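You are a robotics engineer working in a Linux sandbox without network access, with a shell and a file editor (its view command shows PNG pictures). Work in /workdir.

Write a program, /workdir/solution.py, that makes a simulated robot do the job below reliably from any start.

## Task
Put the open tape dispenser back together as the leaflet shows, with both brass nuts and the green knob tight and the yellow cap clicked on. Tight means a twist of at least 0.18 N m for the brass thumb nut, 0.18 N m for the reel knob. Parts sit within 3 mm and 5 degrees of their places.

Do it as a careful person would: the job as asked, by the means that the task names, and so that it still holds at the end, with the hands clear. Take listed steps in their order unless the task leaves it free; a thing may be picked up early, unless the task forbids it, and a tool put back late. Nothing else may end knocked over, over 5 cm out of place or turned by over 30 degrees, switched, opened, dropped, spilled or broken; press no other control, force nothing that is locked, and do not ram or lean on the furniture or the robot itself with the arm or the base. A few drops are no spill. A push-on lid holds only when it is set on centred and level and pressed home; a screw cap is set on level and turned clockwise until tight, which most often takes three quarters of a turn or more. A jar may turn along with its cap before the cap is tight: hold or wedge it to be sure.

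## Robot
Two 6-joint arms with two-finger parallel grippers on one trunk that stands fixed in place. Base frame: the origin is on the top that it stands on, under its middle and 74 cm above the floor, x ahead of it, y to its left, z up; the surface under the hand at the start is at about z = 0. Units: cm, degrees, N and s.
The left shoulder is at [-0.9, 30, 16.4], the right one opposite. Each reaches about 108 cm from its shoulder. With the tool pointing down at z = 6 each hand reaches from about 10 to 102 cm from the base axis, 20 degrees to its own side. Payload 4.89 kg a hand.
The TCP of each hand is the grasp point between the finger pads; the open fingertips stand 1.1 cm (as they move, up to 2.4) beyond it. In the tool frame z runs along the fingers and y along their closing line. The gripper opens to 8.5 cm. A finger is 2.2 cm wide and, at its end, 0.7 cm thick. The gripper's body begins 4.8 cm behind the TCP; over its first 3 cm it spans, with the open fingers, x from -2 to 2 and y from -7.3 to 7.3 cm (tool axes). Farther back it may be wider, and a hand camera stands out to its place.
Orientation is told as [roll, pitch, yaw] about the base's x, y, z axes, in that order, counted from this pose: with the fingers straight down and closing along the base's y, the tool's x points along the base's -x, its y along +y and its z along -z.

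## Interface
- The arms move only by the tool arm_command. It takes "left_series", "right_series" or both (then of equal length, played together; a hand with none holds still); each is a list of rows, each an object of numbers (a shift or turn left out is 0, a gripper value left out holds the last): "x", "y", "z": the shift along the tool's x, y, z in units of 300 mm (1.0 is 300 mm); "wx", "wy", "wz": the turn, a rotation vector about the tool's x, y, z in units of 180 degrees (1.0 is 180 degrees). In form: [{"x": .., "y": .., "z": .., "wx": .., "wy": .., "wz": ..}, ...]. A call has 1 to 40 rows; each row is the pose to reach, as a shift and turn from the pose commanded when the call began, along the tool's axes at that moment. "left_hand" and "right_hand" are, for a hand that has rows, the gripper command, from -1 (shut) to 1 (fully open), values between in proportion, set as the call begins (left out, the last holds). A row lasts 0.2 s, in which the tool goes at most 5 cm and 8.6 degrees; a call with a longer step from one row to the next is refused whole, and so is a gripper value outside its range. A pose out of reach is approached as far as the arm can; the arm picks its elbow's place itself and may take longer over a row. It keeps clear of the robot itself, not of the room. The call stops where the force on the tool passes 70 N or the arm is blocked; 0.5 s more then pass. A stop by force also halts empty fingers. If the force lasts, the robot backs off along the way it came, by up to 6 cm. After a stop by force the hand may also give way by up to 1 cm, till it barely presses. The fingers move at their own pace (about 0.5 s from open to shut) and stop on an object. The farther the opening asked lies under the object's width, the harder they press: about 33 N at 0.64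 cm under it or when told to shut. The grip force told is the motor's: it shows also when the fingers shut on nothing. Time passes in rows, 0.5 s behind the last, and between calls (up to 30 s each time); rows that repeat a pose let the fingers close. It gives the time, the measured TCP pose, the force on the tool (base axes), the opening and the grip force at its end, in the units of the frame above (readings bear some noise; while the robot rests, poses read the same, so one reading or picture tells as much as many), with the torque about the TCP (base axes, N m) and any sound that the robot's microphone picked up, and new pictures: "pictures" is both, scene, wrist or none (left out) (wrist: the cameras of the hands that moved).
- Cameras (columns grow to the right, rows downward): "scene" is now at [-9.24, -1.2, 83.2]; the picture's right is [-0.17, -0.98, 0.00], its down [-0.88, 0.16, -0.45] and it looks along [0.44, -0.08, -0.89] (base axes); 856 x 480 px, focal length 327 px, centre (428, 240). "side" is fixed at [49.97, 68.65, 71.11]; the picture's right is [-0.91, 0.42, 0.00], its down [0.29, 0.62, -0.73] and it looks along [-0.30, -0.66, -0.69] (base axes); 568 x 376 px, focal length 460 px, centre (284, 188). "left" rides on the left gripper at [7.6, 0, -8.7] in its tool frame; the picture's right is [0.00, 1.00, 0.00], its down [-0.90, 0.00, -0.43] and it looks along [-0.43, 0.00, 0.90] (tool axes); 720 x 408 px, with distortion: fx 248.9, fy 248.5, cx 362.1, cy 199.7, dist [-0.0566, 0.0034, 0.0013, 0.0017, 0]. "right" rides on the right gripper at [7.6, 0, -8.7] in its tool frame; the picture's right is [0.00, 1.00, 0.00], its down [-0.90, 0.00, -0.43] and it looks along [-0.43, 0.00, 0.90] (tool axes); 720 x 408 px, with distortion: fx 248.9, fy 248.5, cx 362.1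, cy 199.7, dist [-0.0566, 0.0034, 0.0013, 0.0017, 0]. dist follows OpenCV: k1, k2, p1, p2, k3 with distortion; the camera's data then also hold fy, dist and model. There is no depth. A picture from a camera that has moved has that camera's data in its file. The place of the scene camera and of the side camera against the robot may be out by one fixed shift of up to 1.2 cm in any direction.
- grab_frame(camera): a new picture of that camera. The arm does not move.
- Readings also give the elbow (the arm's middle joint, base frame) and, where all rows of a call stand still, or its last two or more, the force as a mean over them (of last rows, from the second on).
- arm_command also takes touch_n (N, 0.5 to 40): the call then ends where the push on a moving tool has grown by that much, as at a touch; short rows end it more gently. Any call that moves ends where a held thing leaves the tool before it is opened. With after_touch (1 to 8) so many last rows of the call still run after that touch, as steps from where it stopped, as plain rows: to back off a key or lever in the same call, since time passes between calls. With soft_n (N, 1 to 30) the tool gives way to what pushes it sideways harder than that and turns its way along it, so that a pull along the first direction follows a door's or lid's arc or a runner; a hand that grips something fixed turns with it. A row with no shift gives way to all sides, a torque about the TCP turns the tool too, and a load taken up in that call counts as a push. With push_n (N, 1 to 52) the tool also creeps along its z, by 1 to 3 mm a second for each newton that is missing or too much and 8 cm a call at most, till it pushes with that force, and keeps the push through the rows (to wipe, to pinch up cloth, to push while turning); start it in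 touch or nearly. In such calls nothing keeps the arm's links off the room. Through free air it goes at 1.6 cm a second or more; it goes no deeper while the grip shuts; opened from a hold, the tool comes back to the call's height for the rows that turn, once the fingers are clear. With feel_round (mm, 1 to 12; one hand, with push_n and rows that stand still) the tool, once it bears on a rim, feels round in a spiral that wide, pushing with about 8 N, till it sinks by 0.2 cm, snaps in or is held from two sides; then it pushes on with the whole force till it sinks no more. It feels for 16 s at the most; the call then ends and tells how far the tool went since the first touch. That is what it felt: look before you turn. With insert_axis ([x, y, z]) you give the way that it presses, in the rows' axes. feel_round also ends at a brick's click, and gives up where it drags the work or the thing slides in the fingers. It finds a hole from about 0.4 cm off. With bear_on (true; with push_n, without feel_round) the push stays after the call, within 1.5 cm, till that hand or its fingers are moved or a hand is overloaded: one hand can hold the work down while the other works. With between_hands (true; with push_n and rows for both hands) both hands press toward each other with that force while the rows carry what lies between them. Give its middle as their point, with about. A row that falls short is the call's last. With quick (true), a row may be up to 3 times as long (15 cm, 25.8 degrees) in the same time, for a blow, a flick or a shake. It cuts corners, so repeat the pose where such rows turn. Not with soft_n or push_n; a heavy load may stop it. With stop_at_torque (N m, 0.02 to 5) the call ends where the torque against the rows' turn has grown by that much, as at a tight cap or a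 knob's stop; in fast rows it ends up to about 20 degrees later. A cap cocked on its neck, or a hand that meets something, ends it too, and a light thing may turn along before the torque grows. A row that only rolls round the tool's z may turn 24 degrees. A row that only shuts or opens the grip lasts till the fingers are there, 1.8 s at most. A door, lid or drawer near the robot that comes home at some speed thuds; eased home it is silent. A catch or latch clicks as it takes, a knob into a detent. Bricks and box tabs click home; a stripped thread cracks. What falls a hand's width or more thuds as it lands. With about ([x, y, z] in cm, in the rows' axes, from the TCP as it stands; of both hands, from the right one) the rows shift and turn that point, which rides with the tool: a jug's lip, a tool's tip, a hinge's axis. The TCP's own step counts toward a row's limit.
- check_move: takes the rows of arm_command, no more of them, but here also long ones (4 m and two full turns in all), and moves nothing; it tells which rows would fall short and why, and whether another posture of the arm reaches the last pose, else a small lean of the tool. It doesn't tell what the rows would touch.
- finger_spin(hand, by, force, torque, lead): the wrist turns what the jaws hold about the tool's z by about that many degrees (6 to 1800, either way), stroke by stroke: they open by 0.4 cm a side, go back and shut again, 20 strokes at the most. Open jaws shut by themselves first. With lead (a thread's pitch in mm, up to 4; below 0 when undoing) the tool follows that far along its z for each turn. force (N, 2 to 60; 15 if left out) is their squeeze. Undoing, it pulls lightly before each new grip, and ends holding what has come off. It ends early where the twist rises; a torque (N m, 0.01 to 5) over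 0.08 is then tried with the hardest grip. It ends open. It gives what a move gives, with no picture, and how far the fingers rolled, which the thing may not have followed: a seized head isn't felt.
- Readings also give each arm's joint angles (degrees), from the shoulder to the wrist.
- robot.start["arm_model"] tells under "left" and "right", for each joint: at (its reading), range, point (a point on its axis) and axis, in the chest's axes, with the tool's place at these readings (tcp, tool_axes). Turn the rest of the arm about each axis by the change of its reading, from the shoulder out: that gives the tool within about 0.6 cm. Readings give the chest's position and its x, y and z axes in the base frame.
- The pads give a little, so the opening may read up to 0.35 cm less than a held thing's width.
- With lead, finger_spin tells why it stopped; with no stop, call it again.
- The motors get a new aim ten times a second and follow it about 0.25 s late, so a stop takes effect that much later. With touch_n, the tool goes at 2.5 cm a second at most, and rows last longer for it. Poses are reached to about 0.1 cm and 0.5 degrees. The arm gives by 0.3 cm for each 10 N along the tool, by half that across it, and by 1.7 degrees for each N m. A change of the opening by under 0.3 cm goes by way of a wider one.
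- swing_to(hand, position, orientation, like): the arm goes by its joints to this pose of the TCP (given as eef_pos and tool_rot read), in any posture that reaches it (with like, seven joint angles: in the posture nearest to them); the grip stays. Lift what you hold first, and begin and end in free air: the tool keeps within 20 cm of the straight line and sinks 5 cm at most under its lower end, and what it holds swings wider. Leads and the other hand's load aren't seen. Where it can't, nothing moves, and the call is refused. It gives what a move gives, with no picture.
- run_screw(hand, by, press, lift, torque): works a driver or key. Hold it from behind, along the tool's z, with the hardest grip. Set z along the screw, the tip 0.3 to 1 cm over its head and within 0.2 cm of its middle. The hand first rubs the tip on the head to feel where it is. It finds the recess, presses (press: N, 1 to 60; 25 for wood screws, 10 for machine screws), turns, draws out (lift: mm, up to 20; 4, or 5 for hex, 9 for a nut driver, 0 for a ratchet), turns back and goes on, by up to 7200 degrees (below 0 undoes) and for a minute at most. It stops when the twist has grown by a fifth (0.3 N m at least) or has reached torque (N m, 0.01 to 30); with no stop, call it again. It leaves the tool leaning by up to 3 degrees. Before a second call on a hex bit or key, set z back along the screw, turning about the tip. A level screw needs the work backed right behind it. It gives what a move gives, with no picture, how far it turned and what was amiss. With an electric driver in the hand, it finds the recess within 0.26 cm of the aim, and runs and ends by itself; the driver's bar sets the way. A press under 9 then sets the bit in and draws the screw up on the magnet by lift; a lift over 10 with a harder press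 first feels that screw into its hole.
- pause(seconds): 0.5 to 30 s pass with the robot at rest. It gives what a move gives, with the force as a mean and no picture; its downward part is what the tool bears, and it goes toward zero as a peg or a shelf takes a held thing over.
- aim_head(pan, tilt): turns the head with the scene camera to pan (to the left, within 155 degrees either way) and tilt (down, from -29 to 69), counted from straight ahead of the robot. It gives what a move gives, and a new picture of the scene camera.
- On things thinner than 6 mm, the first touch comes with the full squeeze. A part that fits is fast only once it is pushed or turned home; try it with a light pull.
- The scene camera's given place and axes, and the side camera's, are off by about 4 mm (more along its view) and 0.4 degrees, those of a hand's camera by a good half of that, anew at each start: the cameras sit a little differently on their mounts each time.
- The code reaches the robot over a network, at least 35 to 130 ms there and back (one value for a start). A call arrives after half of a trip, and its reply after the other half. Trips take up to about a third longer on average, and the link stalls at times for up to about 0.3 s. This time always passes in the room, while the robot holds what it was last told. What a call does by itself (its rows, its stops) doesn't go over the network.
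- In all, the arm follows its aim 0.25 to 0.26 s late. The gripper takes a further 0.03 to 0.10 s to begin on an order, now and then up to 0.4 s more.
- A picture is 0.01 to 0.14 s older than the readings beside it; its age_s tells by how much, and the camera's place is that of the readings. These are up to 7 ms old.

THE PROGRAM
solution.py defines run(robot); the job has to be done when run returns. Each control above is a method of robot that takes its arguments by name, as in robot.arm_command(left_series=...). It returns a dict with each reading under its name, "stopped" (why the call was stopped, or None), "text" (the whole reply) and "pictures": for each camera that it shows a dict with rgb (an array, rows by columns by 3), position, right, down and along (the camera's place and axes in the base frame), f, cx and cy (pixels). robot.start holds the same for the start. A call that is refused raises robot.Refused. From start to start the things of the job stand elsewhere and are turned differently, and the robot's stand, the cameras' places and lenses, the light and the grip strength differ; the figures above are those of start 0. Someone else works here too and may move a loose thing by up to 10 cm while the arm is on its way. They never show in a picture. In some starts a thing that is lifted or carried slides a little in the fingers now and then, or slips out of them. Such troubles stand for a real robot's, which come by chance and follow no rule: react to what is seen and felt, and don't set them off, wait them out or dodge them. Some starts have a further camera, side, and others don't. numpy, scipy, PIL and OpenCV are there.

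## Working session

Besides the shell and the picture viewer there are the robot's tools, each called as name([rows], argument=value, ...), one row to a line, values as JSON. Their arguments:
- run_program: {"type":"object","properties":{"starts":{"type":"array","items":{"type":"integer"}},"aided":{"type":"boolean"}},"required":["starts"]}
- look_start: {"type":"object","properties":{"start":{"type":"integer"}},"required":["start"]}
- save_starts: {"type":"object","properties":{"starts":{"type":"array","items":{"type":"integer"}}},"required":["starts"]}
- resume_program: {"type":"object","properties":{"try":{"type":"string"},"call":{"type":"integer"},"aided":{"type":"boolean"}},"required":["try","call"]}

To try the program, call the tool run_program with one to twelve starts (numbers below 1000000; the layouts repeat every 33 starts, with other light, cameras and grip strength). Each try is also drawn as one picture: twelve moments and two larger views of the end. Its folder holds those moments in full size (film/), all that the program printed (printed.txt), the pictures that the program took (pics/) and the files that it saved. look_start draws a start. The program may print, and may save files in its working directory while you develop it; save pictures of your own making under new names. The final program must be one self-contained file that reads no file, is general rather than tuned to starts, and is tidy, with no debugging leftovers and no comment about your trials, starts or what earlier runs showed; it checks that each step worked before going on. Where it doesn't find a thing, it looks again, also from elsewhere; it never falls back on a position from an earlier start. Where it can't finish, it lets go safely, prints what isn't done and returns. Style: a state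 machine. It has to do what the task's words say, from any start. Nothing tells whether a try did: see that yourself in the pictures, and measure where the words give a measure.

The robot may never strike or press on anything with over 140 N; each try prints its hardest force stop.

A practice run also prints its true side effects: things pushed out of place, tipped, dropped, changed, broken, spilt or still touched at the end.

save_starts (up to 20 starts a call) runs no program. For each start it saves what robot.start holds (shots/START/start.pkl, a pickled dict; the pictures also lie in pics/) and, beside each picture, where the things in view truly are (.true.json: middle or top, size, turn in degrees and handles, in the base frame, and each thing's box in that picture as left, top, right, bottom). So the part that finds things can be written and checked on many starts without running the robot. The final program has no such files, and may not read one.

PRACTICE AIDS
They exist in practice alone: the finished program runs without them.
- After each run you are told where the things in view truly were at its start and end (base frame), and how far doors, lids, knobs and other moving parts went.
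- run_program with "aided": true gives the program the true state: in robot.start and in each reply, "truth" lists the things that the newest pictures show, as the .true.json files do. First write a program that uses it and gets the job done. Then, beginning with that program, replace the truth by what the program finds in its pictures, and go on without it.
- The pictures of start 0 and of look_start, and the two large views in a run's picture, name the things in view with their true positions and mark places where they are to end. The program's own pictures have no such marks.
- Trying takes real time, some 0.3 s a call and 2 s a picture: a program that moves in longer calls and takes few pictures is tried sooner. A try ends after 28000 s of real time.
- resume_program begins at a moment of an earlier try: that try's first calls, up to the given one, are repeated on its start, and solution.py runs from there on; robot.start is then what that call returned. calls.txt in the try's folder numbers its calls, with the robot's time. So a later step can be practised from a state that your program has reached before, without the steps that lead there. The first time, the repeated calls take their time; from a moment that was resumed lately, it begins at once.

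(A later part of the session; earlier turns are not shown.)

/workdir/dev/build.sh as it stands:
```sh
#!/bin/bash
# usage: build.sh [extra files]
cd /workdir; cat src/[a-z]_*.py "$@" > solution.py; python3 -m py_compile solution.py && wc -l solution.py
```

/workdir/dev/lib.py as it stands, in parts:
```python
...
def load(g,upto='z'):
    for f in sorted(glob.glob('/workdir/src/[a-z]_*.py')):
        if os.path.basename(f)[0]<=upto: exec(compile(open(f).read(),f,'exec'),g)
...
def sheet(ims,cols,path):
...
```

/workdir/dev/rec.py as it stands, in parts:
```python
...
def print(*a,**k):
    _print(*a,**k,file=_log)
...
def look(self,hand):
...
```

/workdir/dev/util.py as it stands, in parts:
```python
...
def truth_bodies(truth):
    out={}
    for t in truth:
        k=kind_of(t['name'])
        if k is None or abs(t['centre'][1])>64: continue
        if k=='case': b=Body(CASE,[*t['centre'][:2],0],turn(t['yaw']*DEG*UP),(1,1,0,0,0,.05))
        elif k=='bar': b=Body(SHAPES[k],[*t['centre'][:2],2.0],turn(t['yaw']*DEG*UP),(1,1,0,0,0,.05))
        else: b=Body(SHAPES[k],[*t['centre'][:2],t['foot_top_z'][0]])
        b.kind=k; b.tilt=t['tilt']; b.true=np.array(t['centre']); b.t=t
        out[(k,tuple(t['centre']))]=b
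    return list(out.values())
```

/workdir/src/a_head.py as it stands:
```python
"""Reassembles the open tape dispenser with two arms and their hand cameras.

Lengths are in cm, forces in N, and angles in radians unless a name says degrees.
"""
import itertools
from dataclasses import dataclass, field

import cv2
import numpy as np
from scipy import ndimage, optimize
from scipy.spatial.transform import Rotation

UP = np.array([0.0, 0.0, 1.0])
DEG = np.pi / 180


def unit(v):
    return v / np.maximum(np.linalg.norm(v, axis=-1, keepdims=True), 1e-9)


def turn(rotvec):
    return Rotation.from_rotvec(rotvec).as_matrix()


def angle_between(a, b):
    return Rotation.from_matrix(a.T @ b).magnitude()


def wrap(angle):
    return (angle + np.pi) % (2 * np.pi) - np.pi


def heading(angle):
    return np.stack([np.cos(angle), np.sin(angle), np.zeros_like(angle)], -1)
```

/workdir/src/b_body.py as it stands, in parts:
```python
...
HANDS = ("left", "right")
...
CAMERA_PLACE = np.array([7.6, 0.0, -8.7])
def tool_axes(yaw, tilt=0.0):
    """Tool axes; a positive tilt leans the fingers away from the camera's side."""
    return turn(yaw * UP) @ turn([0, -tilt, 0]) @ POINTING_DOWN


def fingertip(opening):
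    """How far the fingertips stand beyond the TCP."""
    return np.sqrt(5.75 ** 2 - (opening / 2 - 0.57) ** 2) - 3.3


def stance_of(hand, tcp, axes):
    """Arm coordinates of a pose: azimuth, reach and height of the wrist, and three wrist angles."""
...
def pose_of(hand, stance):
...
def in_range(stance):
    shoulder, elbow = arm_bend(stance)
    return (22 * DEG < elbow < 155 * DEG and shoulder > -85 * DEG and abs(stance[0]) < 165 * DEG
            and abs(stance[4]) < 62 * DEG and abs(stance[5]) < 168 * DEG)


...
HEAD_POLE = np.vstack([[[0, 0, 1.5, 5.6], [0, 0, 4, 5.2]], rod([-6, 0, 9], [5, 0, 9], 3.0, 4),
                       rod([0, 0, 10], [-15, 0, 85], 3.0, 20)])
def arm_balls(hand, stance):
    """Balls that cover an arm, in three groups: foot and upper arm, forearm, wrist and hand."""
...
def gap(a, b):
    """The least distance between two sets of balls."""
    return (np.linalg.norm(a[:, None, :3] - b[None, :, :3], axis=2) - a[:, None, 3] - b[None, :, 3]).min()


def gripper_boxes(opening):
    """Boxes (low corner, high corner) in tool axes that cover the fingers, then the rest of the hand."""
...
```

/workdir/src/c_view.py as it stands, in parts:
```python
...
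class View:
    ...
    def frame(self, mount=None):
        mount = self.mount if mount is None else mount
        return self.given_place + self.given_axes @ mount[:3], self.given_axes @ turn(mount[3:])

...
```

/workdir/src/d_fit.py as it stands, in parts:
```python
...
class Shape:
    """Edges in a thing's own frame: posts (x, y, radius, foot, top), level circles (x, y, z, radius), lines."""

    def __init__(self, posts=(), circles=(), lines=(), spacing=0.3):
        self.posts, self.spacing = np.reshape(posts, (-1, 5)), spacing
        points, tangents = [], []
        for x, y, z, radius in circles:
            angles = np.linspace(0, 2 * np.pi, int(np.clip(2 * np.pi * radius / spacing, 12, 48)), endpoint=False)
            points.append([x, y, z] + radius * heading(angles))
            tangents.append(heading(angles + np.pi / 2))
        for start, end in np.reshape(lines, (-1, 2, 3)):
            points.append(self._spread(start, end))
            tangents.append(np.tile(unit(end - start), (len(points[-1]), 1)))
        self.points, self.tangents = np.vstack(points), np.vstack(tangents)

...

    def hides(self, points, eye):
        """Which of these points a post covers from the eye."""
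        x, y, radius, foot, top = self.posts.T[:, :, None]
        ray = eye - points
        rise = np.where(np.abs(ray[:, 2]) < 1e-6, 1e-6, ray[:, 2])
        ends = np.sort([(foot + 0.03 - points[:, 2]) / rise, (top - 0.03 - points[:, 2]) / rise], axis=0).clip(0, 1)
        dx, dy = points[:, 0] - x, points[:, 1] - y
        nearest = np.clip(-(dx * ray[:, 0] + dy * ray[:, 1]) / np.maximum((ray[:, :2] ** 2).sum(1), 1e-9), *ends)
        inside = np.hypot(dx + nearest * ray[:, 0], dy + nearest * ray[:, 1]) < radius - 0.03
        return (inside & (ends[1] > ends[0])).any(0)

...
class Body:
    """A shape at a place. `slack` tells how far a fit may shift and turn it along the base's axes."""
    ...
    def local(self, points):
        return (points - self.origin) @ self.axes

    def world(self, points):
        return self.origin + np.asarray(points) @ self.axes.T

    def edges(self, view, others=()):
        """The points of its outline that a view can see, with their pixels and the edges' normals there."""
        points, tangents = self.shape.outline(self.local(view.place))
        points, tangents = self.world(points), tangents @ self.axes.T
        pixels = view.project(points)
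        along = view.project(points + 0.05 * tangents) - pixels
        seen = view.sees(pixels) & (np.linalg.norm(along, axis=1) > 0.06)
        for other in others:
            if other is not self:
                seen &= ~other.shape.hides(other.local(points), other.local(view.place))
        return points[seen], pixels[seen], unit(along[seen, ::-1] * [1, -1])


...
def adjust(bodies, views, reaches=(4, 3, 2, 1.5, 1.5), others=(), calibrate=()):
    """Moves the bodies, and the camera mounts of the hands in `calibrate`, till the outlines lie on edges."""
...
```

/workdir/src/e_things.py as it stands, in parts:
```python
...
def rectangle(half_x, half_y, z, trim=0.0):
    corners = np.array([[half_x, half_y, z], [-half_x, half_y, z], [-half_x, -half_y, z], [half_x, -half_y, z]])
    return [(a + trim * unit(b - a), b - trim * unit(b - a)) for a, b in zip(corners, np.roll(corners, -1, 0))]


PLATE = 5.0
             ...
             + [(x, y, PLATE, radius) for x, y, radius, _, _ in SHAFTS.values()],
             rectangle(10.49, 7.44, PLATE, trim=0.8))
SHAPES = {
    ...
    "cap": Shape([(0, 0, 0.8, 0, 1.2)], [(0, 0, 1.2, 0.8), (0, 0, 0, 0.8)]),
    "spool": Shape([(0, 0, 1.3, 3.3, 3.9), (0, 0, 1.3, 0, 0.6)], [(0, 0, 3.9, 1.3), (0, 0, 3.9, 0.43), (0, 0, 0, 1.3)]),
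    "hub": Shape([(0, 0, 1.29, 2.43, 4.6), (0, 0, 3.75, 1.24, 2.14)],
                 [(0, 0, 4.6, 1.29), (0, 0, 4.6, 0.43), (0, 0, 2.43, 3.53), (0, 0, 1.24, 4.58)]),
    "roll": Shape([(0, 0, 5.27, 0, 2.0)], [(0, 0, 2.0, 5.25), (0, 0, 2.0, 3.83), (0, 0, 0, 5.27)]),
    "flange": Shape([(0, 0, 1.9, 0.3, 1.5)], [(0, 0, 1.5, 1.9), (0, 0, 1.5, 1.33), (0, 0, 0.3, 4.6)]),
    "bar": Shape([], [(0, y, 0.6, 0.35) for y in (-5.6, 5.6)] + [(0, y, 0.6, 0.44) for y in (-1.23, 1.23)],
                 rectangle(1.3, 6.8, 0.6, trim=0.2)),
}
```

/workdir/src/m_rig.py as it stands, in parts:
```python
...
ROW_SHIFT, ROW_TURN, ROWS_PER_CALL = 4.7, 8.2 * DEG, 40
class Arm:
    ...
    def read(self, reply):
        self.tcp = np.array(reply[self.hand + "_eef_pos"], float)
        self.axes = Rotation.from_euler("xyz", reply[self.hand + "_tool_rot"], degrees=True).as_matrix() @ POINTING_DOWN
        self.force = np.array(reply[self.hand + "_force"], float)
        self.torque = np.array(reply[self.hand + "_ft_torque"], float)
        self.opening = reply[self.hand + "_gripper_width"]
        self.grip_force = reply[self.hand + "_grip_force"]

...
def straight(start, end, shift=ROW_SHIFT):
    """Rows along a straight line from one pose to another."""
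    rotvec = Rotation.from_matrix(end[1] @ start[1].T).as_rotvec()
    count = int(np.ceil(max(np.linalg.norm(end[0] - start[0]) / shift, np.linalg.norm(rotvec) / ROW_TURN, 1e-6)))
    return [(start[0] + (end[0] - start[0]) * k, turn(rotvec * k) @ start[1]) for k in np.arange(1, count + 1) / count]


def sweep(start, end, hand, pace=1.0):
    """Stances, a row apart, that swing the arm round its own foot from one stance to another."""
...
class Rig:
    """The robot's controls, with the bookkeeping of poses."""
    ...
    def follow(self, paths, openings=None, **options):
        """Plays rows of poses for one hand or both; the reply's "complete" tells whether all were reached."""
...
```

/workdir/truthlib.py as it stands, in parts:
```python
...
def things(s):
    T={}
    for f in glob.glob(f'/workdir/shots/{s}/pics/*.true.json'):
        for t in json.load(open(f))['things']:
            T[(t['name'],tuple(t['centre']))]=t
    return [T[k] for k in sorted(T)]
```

View /workdir/pics/a.png

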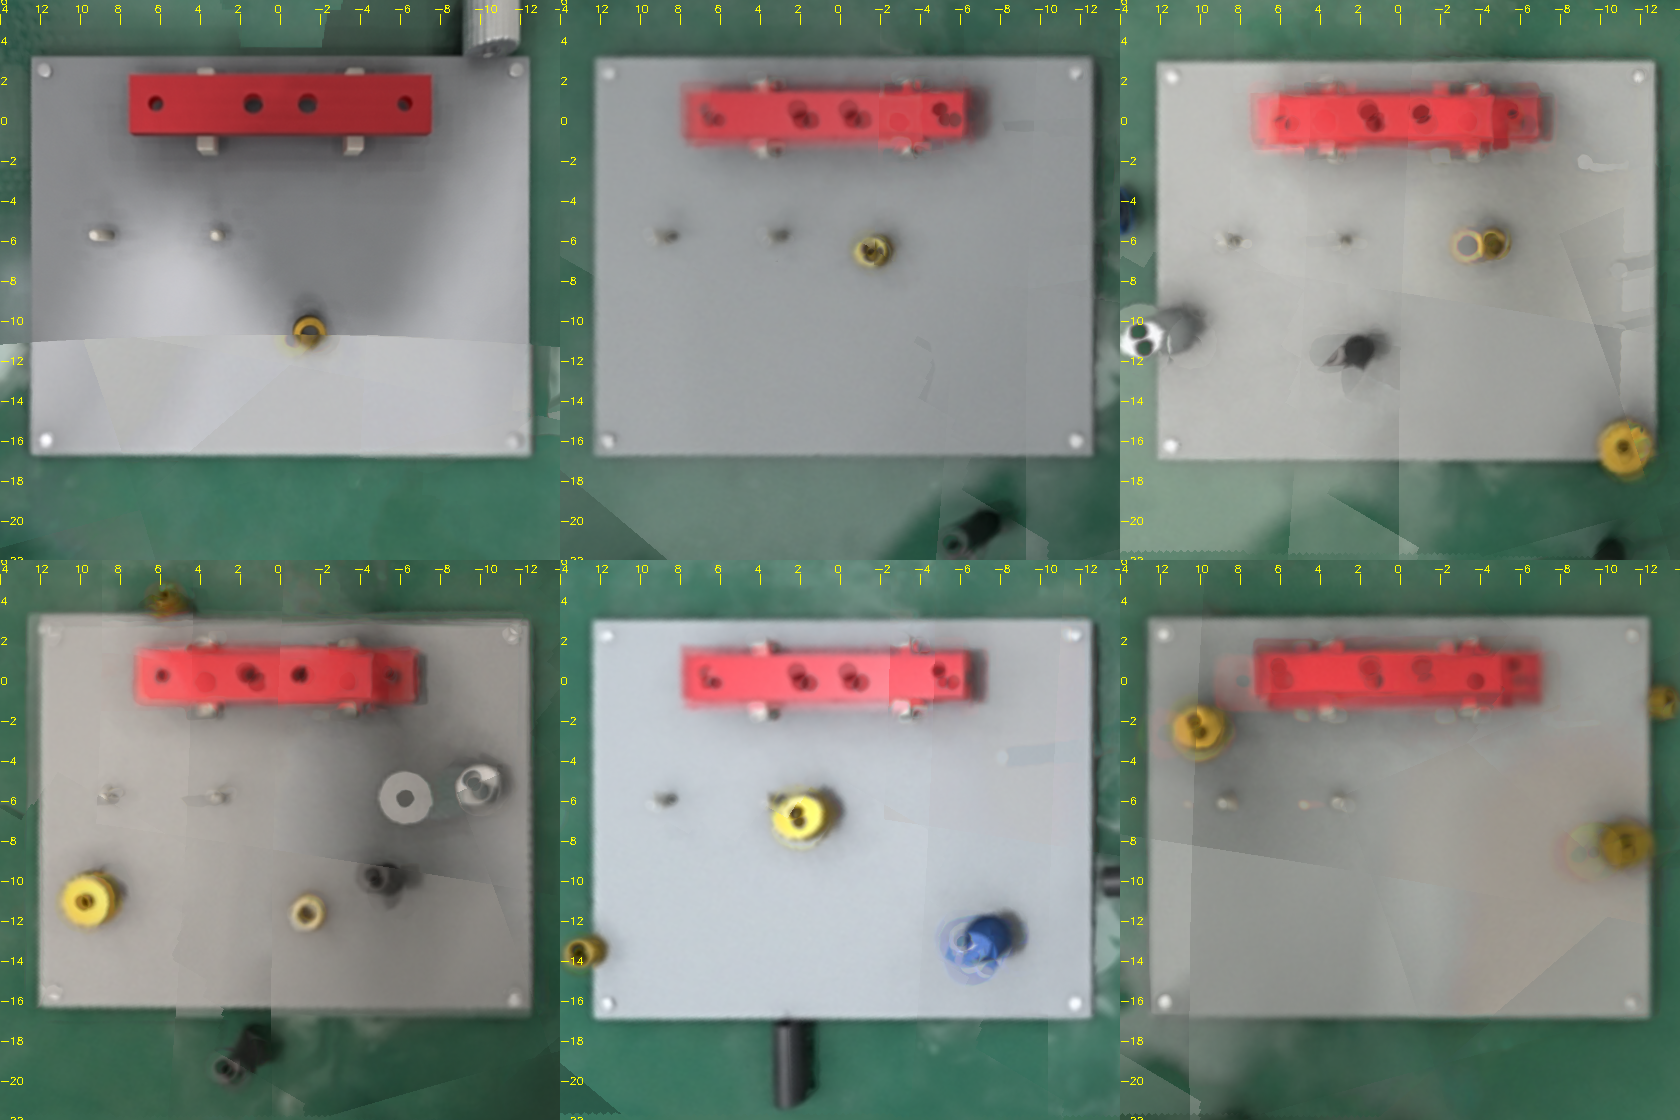

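```bash
cd /workdir && python3 - <<'EOF'
s=open('/workdir/src/d_fit.py').read()
s=s.replace('''    """Edges in a thing's own frame: posts (x, y, radius, foot, top), level circles (x, y, z, radius), lines."""

    def __init__(self, posts=(), circles=(), lines=(), spacing=0.3):
        self.posts, self.spacing = np.reshape(posts, (-1, 5)), spacing
        points, tangents = [], []
''','''    """A thing in its own frame.

    Its bulk is posts (x, y, radius, foot, top) and blocks (low corner, high corner);
    its edges are the posts' sides, level circles (x, y, z, radius) and lines (start, end).
    """

    def __init__(self, posts=(), circles=(), lines=(), blocks=(), spacing=0.3):
        self.posts, self.blocks = np.reshape(posts, (-1, 5)), np.reshape(blocks, (-1, 2, 3))
        self.spacing = spacing
        points, tangents = [np.zeros((0, 3))], [np.zeros((0, 3))]
''')
s=s.replace('''    def hides(self, points, eye):
        """Which of these points a post covers from the eye."""
        x, y, radius, foot, top = self.posts.T[:, :, None]
        ray = eye - points
        rise = np.where(np.abs(ray[:, 2]) < 1e-6, 1e-6, ray[:, 2])
        ends = np.sort([(foot + 0.03 - points[:, 2]) / rise, (top - 0.03 - points[:, 2]) / rise], axis=0).clip(0, 1)
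''','''    def distance(self, points):
        """How far each point is from the bulk; below 0 inside it."""
        x, y, radius, foot, top = self.posts.T[:, :, None]
        beyond = np.stack([np.hypot(points[:, 0] - x, points[:, 1] - y) - radius,
                           np.maximum(points[:, 2] - top, foot - points[:, 2])], -1)
        boxed = np.maximum(self.blocks[:, :1] - points, points - self.blocks[:, 1:])
        return np.vstack([np.linalg.norm(out.clip(0), axis=2) + out.max(2).clip(None, 0)
                          for out in (beyond, boxed)]).min(0)

    def hides(self, points, eye):
        """Which of these points the bulk covers from the eye."""
        ray = np.where(np.abs(eye - points) < 1e-6, 1e-6, eye - points)
        faces = np.sort([(self.blocks[:, :1] + 0.03 - points) / ray, (self.blocks[:, 1:] - 0.03 - points) / ray], axis=0)
        boxed = faces[0].max(2).clip(0) < faces[1].min(2).clip(None, 1)
        x, y, radius, foot, top = self.posts.T[:, :, None]
        ends = np.sort([(foot + 0.03 - points[:, 2]) / ray[:, 2], (top - 0.03 - points[:, 2]) / ray[:, 2]], axis=0).clip(0, 1)
''')
s=s.replace("        return (inside & (ends[1] > ends[0])).any(0)","        return (inside & (ends[1] > ends[0])).any(0) | boxed.any(0)")
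s=s.replace('''    def edges(self, view, others=()):''','''    def distance(self, points):
        return self.shape.distance(self.local(points))

    def edges(self, view, others=()):''')
open('/workdir/src/d_fit.py','w').write(s)
s=open('/workdir/src/e_things.py').read()
s=s.replace("rectangle(10.49, 7.44, PLATE, trim=0.8))","""rectangle(10.49, 7.44, PLATE, trim=0.8),
             [([-10.49, -7.44, 0], [10.49, 7.44, PLATE]), ([-10.8, -7.7, 0], [10.8, 7.7, PLATE - 0.6])])
TRAY_TOP = 0.8
TRAY = Shape([(1.0, y, 0.3, TRAY_TOP, 2.3) for y in (3.0, 8.6)], [], rectangle(10.0, 12.5, TRAY_TOP, trim=0.5),
             [([-10, -12.5, 0], [10, 12.5, TRAY_TOP])] + [([4.9, y - 0.5, 0], [8.7, y + 0.5, 2.3]) for y in (-3.4, 3.4)])
LEAFLET_LEAN = turn([0, -54 * DEG, 0])
LEAFLET = Shape([], [], [([0, -20.5, 0], [0, 20.5, 0]), ([0.5, -21, 0], [32, -21, 0]), ([0.5, 21, 0], [32, 21, 0])],
                [([0, -21, -20], [32.8, 21, 0])])""")
s=s.replace("rectangle(1.3, 6.8, 0.6, trim=0.2)),","rectangle(1.3, 6.8, 0.6, trim=0.2), [([-1.3, -6.8, 0], [1.3, 6.8, 0.6])]),")
s=s.replace("[(0, 0, 1.3, 3.3, 3.9), (0, 0, 1.3, 0, 0.6)]","[(0, 0, 1.3, 3.3, 3.9), (0, 0, 0.85, 0.6, 3.3), (0, 0, 1.3, 0, 0.6)]")
s=s.replace("(0, 0, 3.75, 1.24, 2.14)],","(0, 0, 3.75, 1.24, 2.14), (0, 0, 4.58, 0.95, 1.24)],")
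s=s.replace("[(0, 0, 1.9, 0.3, 1.5)]","[(0, 0, 1.9, 0.3, 1.5), (0, 0, 4.6, 0, 0.3)]")
open('/workdir/src/e_things.py','w').write(s)
EOF
cat > src/n_motion.py <<'EOF'
# ---------------------------------------------------------------- finding a way

def other(hand):
    return HANDS[1 - HANDS.index(hand)]


@functools.lru_cache(maxsize=None)
def hand_cloud(opening):
    """Points, in tool axes, on the faces of the gripper and its camera."""
    points = []
    for low, high in gripper_boxes(opening):
        spacing = 0.5 if high[2] > -2 else 1.1
        grid = np.stack(np.meshgrid(*(np.linspace(a, b, int((b - a) / spacing) + 2) for a, b in zip(low, high))), -1)
        points.append(grid[((grid == low) | (grid == high)).any(-1)])
    return np.vstack(points)


def room_distance(points, bodies):
    """The distance of each point from the nearest of these bodies."""
    return np.min([body.distance(points) for body in bodies] + [np.full(len(points), 99.0)], axis=0)


def robot_gap(hand, stance, other_stance=None):
    """How far an arm stays from itself, the head's pole and the other arm."""
    if not in_range(stance):
        return -9.0
    upper, fore, lower = arm_balls(hand, stance)
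    around = [HEAD_POLE] + ([] if other_stance is None else list(arm_balls(other(hand), other_stance)))
    return min(gap(np.vstack([upper[5:], fore, lower]), np.vstack(around)), gap(lower[3:], np.vstack([upper, fore[:8]])),
               gap(lower[:3], upper))


PARKING = [np.array([azimuth * DEG, 44.0, 38.0, np.pi / 2, 0, 0]) for azimuth in (50, 90, 125, 160)]


class NoWay(Exception):
    """An arm cannot get where it is asked to."""


class Mover:
    """Moves the arms through free air, clear of the robot and of the bodies that `obstacles` lists."""

    def __init__(self, rig, obstacles):
        self.rig, self.obstacles = rig, obstacles
        self.load = {hand: np.zeros((0, 4)) for hand in HANDS}

    def air_gap(self, hand, stance, opening, bodies):
        """How far an arm and its load stay from the bodies and the bench."""
        tcp, axes = pose_of(hand, stance)
        tips = [[0, side * (opening / 2 + 0.4), z, radius] for side in (1, -1) for z, radius in ((1.2, 1.3), (-2, 2.4))]
        carried = np.vstack([tips, self.load[hand]])
        balls = np.vstack([*arm_balls(hand, stance)[1:], np.column_stack([tcp + carried[:, :3] @ axes.T, carried[:, 3]])])
        return (np.minimum(room_distance(balls[:, :3], bodies), balls[:, 2]) - balls[:, 3]).min()

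    def route(self, hand, goal, opening, other_stance):
        """Stances that lead to the goal, first up, then across and then down; None if there are none."""
        start, bodies = self.rig.arms[hand].stance, self.obstacles()
        robot_need = min(1.0, robot_gap(hand, start, other_stance) - 0.2, robot_gap(hand, goal, other_stance) - 0.2)
        ends = [pose_of(hand, stance)[0][2] for stance in (start, goal)]
        for height, reach, upright in itertools.product((0, 12, 17, 22, 28, 36), (0, 40, 52), (False, True)):
            first, last = (stance + [0, 0, max(height - z, 0), 0, 0, 0] for stance, z in zip((start, goal), ends))
            between = [np.array([*stance[:3], np.pi / 2, 0, stance[5]]) if upright else stance.copy() for stance in (first, last)]
            for stance in between:
                stance[1] = max(stance[1], reach)
            corners = [start, first, *between, last, goal]
            legs = [sweep(a, b, hand) if np.abs(a - b).max() > 1e-6 else [] for a, b in zip(corners, corners[1:])]
            across = [first] + sum(legs[1:4], [])
            if (all(self.air_gap(hand, stance, opening, bodies) > 1.5 for stance in across[::-1])
                    and all(robot_gap(hand, stance, other_stance) > robot_need for stance in sum(legs, []))):
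                return sum(legs, []) or [goal]
        return None

    def _play(self, hand, stances, opening, settle):
        poses = [pose_of(hand, stance) for stance in stances]
        reply = self.rig.follow({hand: poses + poses[-1:] * settle}, {hand: opening})
        if not reply["complete"]:
            raise NoWay(reply["stopped"] or "out of reach")

    def travel(self, hand, pose, opening=None, settle=2):
        """Takes a hand to a pose, first parking the other arm if that one is in the way."""
        goal, idle = stance_of(hand, *pose), self.rig.arms[other(hand)]
        width = max(self.rig.arms[hand].opening, opening or 0)
        for parking in [None] + PARKING:
            waiting = idle.stance if parking is None else parking
            if robot_gap(hand, goal, waiting) < min(robot_gap(hand, goal) - 0.01, 3.0):
                continue
            way = self.route(hand, goal, width, waiting)
            if way and parking is not None:
                retreat = self.route(idle.hand, parking, idle.opening, self.rig.arms[hand].stance)
                if not retreat:
                    continue
                self._play(idle.hand, retreat, None, 0)
            if way:
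                return self._play(hand, way, opening, settle)
        raise NoWay("no free way")

    def line(self, hand, pose, opening=None, settle=0, shift=ROW_SHIFT, **options):
        """Moves a hand along a straight line, without any check."""
        poses = straight(self.rig.arms[hand].aim, pose, shift)
        return self.rig.follow({hand: poses + poses[-1:] * settle}, {hand: opening}, **options)
EOF
sed -i 's/^import itertools/import functools\nimport itertools/' src/a_head.py
cat > dev/t6.py <<'EOF'
def eye_pose(target,dist,yaw,tilt=0,up=12):
    R=tool_axes(yaw*DEG,tilt*DEG); a=(25.5-up)*DEG
    return np.array(target,float)-R@np.array([-np.sin(a),0,np.cos(a)])*dist-R@CAMERA_PLACE,R
def world10(robot):
    rig=Rig(robot); B=truth_bodies(T10)
    bar=[b for b in B if b.kind=='bar'][0]
    extra=[Body(TRAY,[bar.origin[0]-6.8,bar.origin[1],0]),Body(LEAFLET,[54.5,5,0],LEAFLET_LEAN),Body(Shape(blocks=[([52,45,0],[75,75,15])]),[0,0,0])]
    held=[]
    mv=Mover(rig,lambda:[b for b in B+extra if b not in held])
    return rig,B,mv,held
def run(robot):
    rig,B,mv,held=world10(robot); case=[b for b in B if b.kind=='case'][0]
    for k,(pan,tilt) in enumerate([(75,45),(150,45),(-75,45),(-150,45)]):
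        r=robot.aim_head(pan=pan,tilt=tilt); cv2.imwrite('head%d.png'%k,r['pictures']['scene']['rgb'][...,::-1])
    robot.aim_head(pan=0,tilt=63)
    for h in ('right','left'):
        V=[]; m=1 if h=='left' else -1
        for yaw,tilt in [(-135,-15),(-45,20),(45,-15),(125,10)]:
            mv.travel(h,eye_pose(case.world([-2,0,7]),19,yaw*m-30*m,tilt),1.0); V.append(rig.look(h))
        adjust([case],V,(5,4,3,2,1.5,1.5,1.5),calibrate=[h])
        print(h,'mount',list(rig.arms[h].mount.round(5)),case.origin,np.arctan2(case.axes[1,0],case.axes[0,0])/DEG)
EOF
python3 - <<'EOF'
import truthlib
T=[{k:t[k] for k in('name','centre','yaw','tilt','foot_top_z')} for t in truthlib.things(10)]
open('/workdir/dev/T10.py','w').write('T10='+repr(T)+'\n')
EOF
dev/build.sh dev/rec.py dev/util.py dev/T10.py dev/t6.py
```

```text
703 solution.py
```

run_program(starts=[10], aided=true)

```text
start 10: the program ran to its end; ended at 52 s after 22 calls; force stops 0; side effects: none; picture: runs/008_start10/film.png
truly, at the start (base frame, cm): open dispenser case middle [34.8, 5.0, 5.6], turned -90.0 degrees; brass bush middle [33.7, 47.3, 0.5], turned -68.0 degrees; pillar sleeve middle [34.5, 31.4, 2.8], turned -116.0 degrees; brass bush middle [49.0, 42.0, 0.5], turned -84.0 degrees; pillar sleeve middle [8.1, 28.3, 2.0], turned 172.0 degrees; ribbed feed roller middle [46.3, -4.7, 1.5], turned -149.0 degrees; rubber pinch roller middle [15.4, -2.1, 1.5], turned 168.0 degrees; bridge bar middle [40.7, 32.0, 2.3], turned 0.0 degrees; guide spool middle [23.9, 15.9, 2.0], turned 116.0 degrees; reel hub middle [37.3, -15.9, 2.3], turned 145.0 degrees; small tape roll middle [46.1, -35.2, 1.0], turned -175.0 degrees; reel flange middle [15.2, -27.9, 0.8], turned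 -115.0 degrees; brass thumb nut middle [36.2, 39.0, 1.6], turned 107.0 degrees; brass thumb nut middle [46.0, 8.7, 0.8], turned 108.0 degrees; shaft cap middle [20.0, -17.9, 0.7], turned -92.0 degrees; reel knob middle [50.1, -17.0, 0.8], turned -45.0 degrees
truly, at the end (base frame, cm): open dispenser case middle [34.8, 5.0, 5.6], turned -90.0 degrees; brass bush middle [33.7, 47.3, 0.5], turned -68.0 degrees; pillar sleeve middle [34.5, 31.4, 2.8], turned -116.0 degrees; brass bush middle [49.0, 42.0, 0.5], turned -84.0 degrees; pillar sleeve middle [8.1, 28.3, 2.0], turned 172.0 degrees; ribbed feed roller middle [46.3, -4.7, 1.5], turned -149.0 degrees; rubber pinch roller middle [15.4, -2.1, 1.5], turned 168.0 degrees; bridge bar middle [40.7, 32.0, 2.3], turned 0.0 degrees; guide spool middle [23.9, 15.9, 2.0], turned 116.0 degrees; reel hub middle [37.3, -15.9, 2.3], turned 145.0 degrees; small tape roll middle [46.1, -35.2, 1.0], turned -175.0 degrees; reel flange middle [15.2, -27.9, 0.8], turned -115.0 degrees; brass thumb nut middle [36.2, 39.0, 1.6], turned 107.0 degrees; brass thumb nut middle [46.0, 8.7, 0.8], turned 108.0 degrees; shaft cap middle [20.0, -17.9, 0.7], turned -92.0 degrees; reel knob middle [50.1, -17.0, 0.8], turned -45.0 degrees
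```

```bash
cd /workdir && cut -c1-220 runs/008_start10/log.txt; cat runs/008_start10/calls.txt | cut -c1-100 | tail -8; python3 -c "
import sys; sys.path.insert(0,'dev'); import lib,cv2
lib.sheet([cv2.resize(cv2.imread('runs/008_start10/head%d.png'%k)[...,::-1],None,fx=.75,fy=.75) for k in range(4)],2,'a.png')"
```

```text
  18.1 [36 3.1] arm_co r n=23 {'right_hand': -0.76} -> [29.22  8.47 15.72] [-0.1, 14.9, 165.0] F[0.1 0.4 0.2] T[0.   0.01 0.03] w0.95 g0 
view 0 right
  22.2 [42 3.3] arm_co r n=14 {'right_hand': -0.76} -> [34.75  6.62 17.16] [0.1, -20.0, 75.2] F[0.  0.5 0.4] T[-0.01  0.01  0.01] w0.95 g0 
view 1 right
  26.1 [47 3.4] arm_co r n=14 {'right_hand': -0.76} -> [40.15  5.56 15.56] [-0.2, 15.0, -15.2] F[ 0.4  0.  -0.1] T[-0.05  0.    0.02] w0.95 g0 
view 2 right
  29.8 [52 2.7] arm_co r n=13 {'right_hand': -0.76} -> [34.7   5.62 17.21] [0.1, -10.0, -95.0] F[0.7 0.3 0.3] T[0.02 0.01 0.  ] w0.95 g0 
view 3 right
right mount [np.float64(-0.23617), np.float64(-0.00845), np.float64(-0.73001), np.float64(0.00055), np.float64(-0.00035), np.float64(-0.00034)] [34.755  4.994  0.   ] -89.83134481652259
  35.7 [59 4.1] arm_co r n=18 {} -> [ 44.48 -67.07  30.52] [0.2, 0.1, -50.1] F[-0.7  0.1  0.4] T[-0.02 -0.02  0.02] w0.95 g0 
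  40.9 [64 5.2] arm_co l n=23 {'left_hand': -0.76} -> [29.29  5.56 15.6 ] [0.1, 15.2, -164.9] F[-0.4 -0.3  0. ] T[ 0.01  0.01 -0.01] w0.96 g0 
view 4 left
  44.7 [69 3.0] arm_co l n=14 {'left_hand': -0.76} -> [34.66  7.34 17.22] [0.0, -19.8, -74.8] F[ 1.  -0.6  0.2] T[ 0.01 -0.02  0.  ] w0.96 g0 
view 5 left
  48.5 [74 3.2] arm_co l n=14 {'left_hand': -0.76} -> [40.1   8.46 15.66] [-0.2, 15.2, 15.0] F[-0.1  0.8 -0.6] T[ 0.01 -0.03 -0.01] w0.96 g0 
view 6 left
  52.1 [79 2.8] arm_co l n=13 {'left_hand': -0.76} -> [34.62  8.32 17.16] [0.0, -10.0, 95.0] F[-1.3  0.8 -0.6] T[-0.01  0.02 -0.01] w0.96 g0 
view 7 left
left mount [np.float64(0.15107), np.float64(0.16966), np.float64(0.09571), np.float64(0.00067), np.float64(0.00031), np.float64(0.00047)] [34.784  5.038  0.   ] -90.46095431339256
15 40.9 s arm_command
16 41.0 s grab_frame
17 44.7 s arm_command
18 44.8 s grab_frame
19 48.5 s arm_command
20 48.6 s grab_frame
21 52.1 s arm_command
22 52.2 s grab_frame
```

View /workdir/pics/a.png

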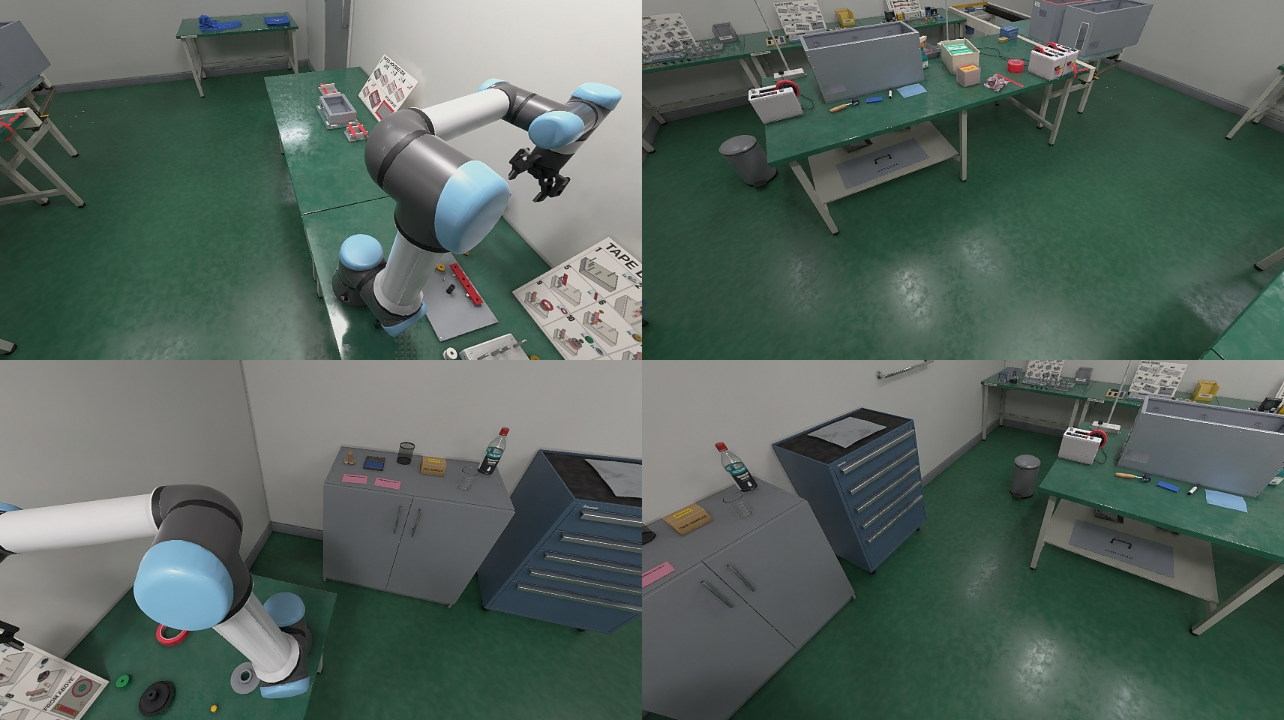

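```bash
cd /workdir && python3 - <<'EOF'
s=open('/workdir/dev/t6.py').read()
open('/workdir/dev/x.py','w').write(s[:s.index('def run(')]+'''
GRIP={'bush':(1.6,.2),'sleeve':(1.6,2.0),'feed':(2.36,1.0),'pinch':(2.4,1.0),'spool':(2.6,.3),'nut':(2.55,.25),'knob':(3.45,.25),'cap':(1.6,.35),'hub':(2.58,2.75),'flange':(3.8,.5),'bar':(2.6,-.05),'roll':(1.45,1.25)}
class X:
    def __init__(s,robot):
        s.rig,s.B,s.mv,s.held=world10(robot); s.case=[b for b in s.B if b.kind=='case'][0]; s.robot=robot
        s.rig.arms['right'].mount[:]=[-0.22,-0.015,-0.72,0,-.001,0]; s.rig.arms['left'].mount[:]=[.151,.17,.096,.00067,.00031,.00047]
    def get(s,kind,i=0): return [b for b in s.B if b.kind==kind][i]
    def grasp_pose(s,b,R):
        w,tz=GRIP[b.kind]; p=b.origin+UP*tz-R[:,2]*fingertip(w)
        if b.kind=='roll': p=p+R[:,1]*4.55
        return p,R
    def pick(s,b,hands=HANDS,tilts=(0,),yaws=None):
        w,tz=GRIP[b.kind]; op=w+1.4; others=[o for o in s.mv.obstacles() if o is not b and np.linalg.norm(o.origin-b.origin)<45]
        C=[]
        for h in hands:
          for tilt in tilts:
            for yaw in (yaws or range(-180,180,15)):
                p,R=s.grasp_pose(b,tool_axes(yaw*DEG,tilt*DEG)); q=stance_of(h,p,R)
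                g=min(robot_gap(h,q),robot_gap(h,stance_of(h,p+UP*8,R)))
                if g<.5: continue
                c=room_distance(p+hand_cloud(round(op,1))@R.T,others).min()
                C.append((min(c,.6)*5+min(g,4)*.2-abs(q[5])*.3-q[1]*.02-abs(tilt)*.05,h,yaw,tilt,c,g))
        C.sort(reverse=True); print(b.kind,C[0]); _,h,yaw,tilt,c,g=C[0]; R=tool_axes(yaw*DEG,tilt*DEG); A=s.rig.arms[h]
        p,R=s.grasp_pose(b,R); top=b.shape.points[:,2].max()
        s.mv.travel(h,(p+UP*(top-tz+3.5),R),op+1.5); v=s.rig.look(h); o=b.origin.copy()
        adjust([b],[v],(6,4,2,1.5,1.5)); print('refit',b.origin-o)
        p,R=s.grasp_pose(b,R); s.mv.line(h,(p+UP*(top-tz+.8),R),op)
        s.mv.line(h,(p,R),touch_n=5,settle=1); print('err',(A.tcp-p)@R)
        s.mv.line(h,(p,R),0,settle=3); s.held.append(b)
        s.rel=((b.origin-A.tcp)@A.axes,A.axes.T@b.axes); s.h=h; s.b=b; print('rel',s.rel[0])
        s.mv.line(h,(p+UP*(4+top),R),settle=0)
        s.mv.load[h]=np.array([[*(s.rel[0]+s.rel[1]@UP*top/2),max(b.shape.points[:,:2].max(),top/2)]])
    def inhand(s,v):
        A=s.rig.arms[s.h]; b=s.b; b.origin=A.tcp+A.axes@s.rel[0]; b.axes=A.axes@s.rel[1]
        keep=v.clear; v.clear=np.ones_like(keep); sh=b.shape
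        adjust([b],[v],(6,4,2,1.5,1.5)); v.clear=keep
        rel=((b.origin-A.tcp)@A.axes,A.axes.T@b.axes); print('inhand change',rel[0]-s.rel[0]); s.rel=rel
    def target(s,xy,z,R):
        return s.case.world([*xy,z])-R@s.rel[0],R
    def hover(s,xy,z,yaw,tilt=0):
        R=s.case.axes@tool_axes(yaw*DEG,tilt*DEG); s.R=R
        s.mv.travel(s.h,s.target(xy,z+2.5,R)); v=s.rig.look(s.h); s.inhand(v); o=s.case.world([*xy,0])
        adjust([s.case],[v],(4,3,2,1.5,1.5),others=[s.b]+[b for b in s.B if getattr(b,'on',0)]); print('case',s.case.world([*xy,0])-o,np.arctan2(s.case.axes[1,0],s.case.axes[0,0])/DEG)
    def where(s,xy):
        A=s.rig.arms[s.h]; q=s.case.local(A.tcp+A.axes@s.rel[0])-[*xy,0]; print('   part at',q); return q
    def release(s,xy,z,op):
        A=s.rig.arms[s.h]; s.mv.line(s.h,A.aim,op,settle=2); s.mv.line(s.h,(A.aim[0]*[1,1,0]+UP*17,A.aim[1]),settle=2)
        s.b.origin=s.case.world([*xy,z]); s.b.on=1; s.held.clear(); s.mv.load[s.h]=np.zeros((0,4))
    def insert(s,b,shaft,z,yaw,tilt=0,off=(0,0)):
        xy=np.array(SHAFTS[shaft][:2]); top=SHAFTS[shaft][4]; s.hover(xy,top,yaw,tilt)
        s.mv.line(s.h,s.target(xy+off,top+.4,s.R),settle=2); s.where(xy)
        r=s.mv.line(s.h,s.target(xy+off,top-.8,s.R),touch_n=5,shift=.3,settle=2); q=s.where(xy)
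        if r['stopped'] and q[2]>top-.3:
            r=s.rig.follow({s.h:[s.rig.arms[s.h].aim]*2},push_n=8,feel_round=4); print(r['text'][-400:]); q=s.where(xy); off=q[:2]
        r=s.mv.line(s.h,s.target(xy+off,z-.3,s.R),touch_n=8,settle=1); s.where(xy)
        s.release(xy,z,GRIP[b.kind][0]+.8)
''')
EOF
cat > dev/t7.py <<'EOF'
def run(robot):
    x=X(robot)
    b=x.get('bush',1); x.pick(b,['left']); x.insert(b,'pinch',5,90)
    b=x.get('bush',0); x.pick(b); x.insert(b,'feed',5,90,off=(.25,0))
    b=x.get('pinch'); x.pick(b); x.insert(b,'pinch',5.9,90)
    b=x.get('feed'); x.pick(b); x.insert(b,'feed',5.9,90)
    x.rig.look(x.h)
EOF
dev/build.sh dev/rec.py dev/util.py dev/T10.py dev/x.py dev/t7.py
```

```text
755 solution.py
```

resume_program(try="008_start10", call=22, aided=true)

```text
start 10: the program ran to its end; ended at 166 s after 57 calls; force stops 0; side effects: none; picture: runs/009_start10/film.png
truly, at the start (base frame, cm): open dispenser case middle [34.8, 5.0, 5.6], turned -90.0 degrees; brass bush middle [33.7, 47.3, 0.5], turned -68.0 degrees; pillar sleeve middle [34.5, 31.4, 2.8], turned -116.0 degrees; brass bush middle [49.0, 42.0, 0.5], turned -84.0 degrees; pillar sleeve middle [8.1, 28.3, 2.0], turned 172.0 degrees; ribbed feed roller middle [46.3, -4.7, 1.5], turned -149.0 degrees; rubber pinch roller middle [15.4, -2.1, 1.5], turned 168.0 degrees; bridge bar middle [40.7, 32.0, 2.3], turned 0.0 degrees; guide spool middle [23.9, 15.9, 2.0], turned 116.0 degrees; reel hub middle [37.3, -15.9, 2.3], turned 145.0 degrees; small tape roll middle [46.1, -35.2, 1.0], turned -175.0 degrees; reel flange middle [15.2, -27.9, 0.8], turned -115.0 degrees; brass thumb nut middle [36.2, 39.0, 1.6], turned 107.0 degrees; brass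 thumb nut middle [46.0, 8.7, 0.8], turned 108.0 degrees; shaft cap middle [20.0, -17.9, 0.7], turned -92.0 degrees; reel knob middle [50.1, -17.0, 0.8], turned -45.0 degrees
truly, at the end (base frame, cm): open dispenser case middle [34.8, 5.1, 5.6], turned -90.0 degrees; brass bush middle [33.6, 12.9, 5.5], turned -128.0 degrees; pillar sleeve middle [34.5, 31.4, 2.8], turned -116.0 degrees; brass bush middle [36.0, 12.9, 5.5], turned -105.0 degrees; pillar sleeve middle [8.1, 28.3, 2.0], turned 172.0 degrees; ribbed feed roller middle [33.5, 12.8, 7.4], turned -165.0 degrees; rubber pinch roller middle [36.0, 12.9, 7.4], turned -133.0 degrees; bridge bar middle [40.7, 32.0, 2.3], turned 0.0 degrees; guide spool middle [23.9, 15.9, 2.0], turned 116.0 degrees; reel hub middle [37.3, -15.9, 2.3], turned 145.0 degrees; small tape roll middle [46.1, -35.2, 1.0], turned -175.0 degrees; reel flange middle [15.2, -27.9, 0.8], turned -115.0 degrees; brass thumb nut middle [36.2, 39.0, 1.6], turned 107.0 degrees; brass thumb nut middle [46.0, 8.7, 0.8], turned 108.0 degrees; shaft cap middle [20.0, -17.9, 0.7], turned -92.0 degrees; reel knob middle [50.1, -17.0, 0.8], turned -45.0 degrees
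```

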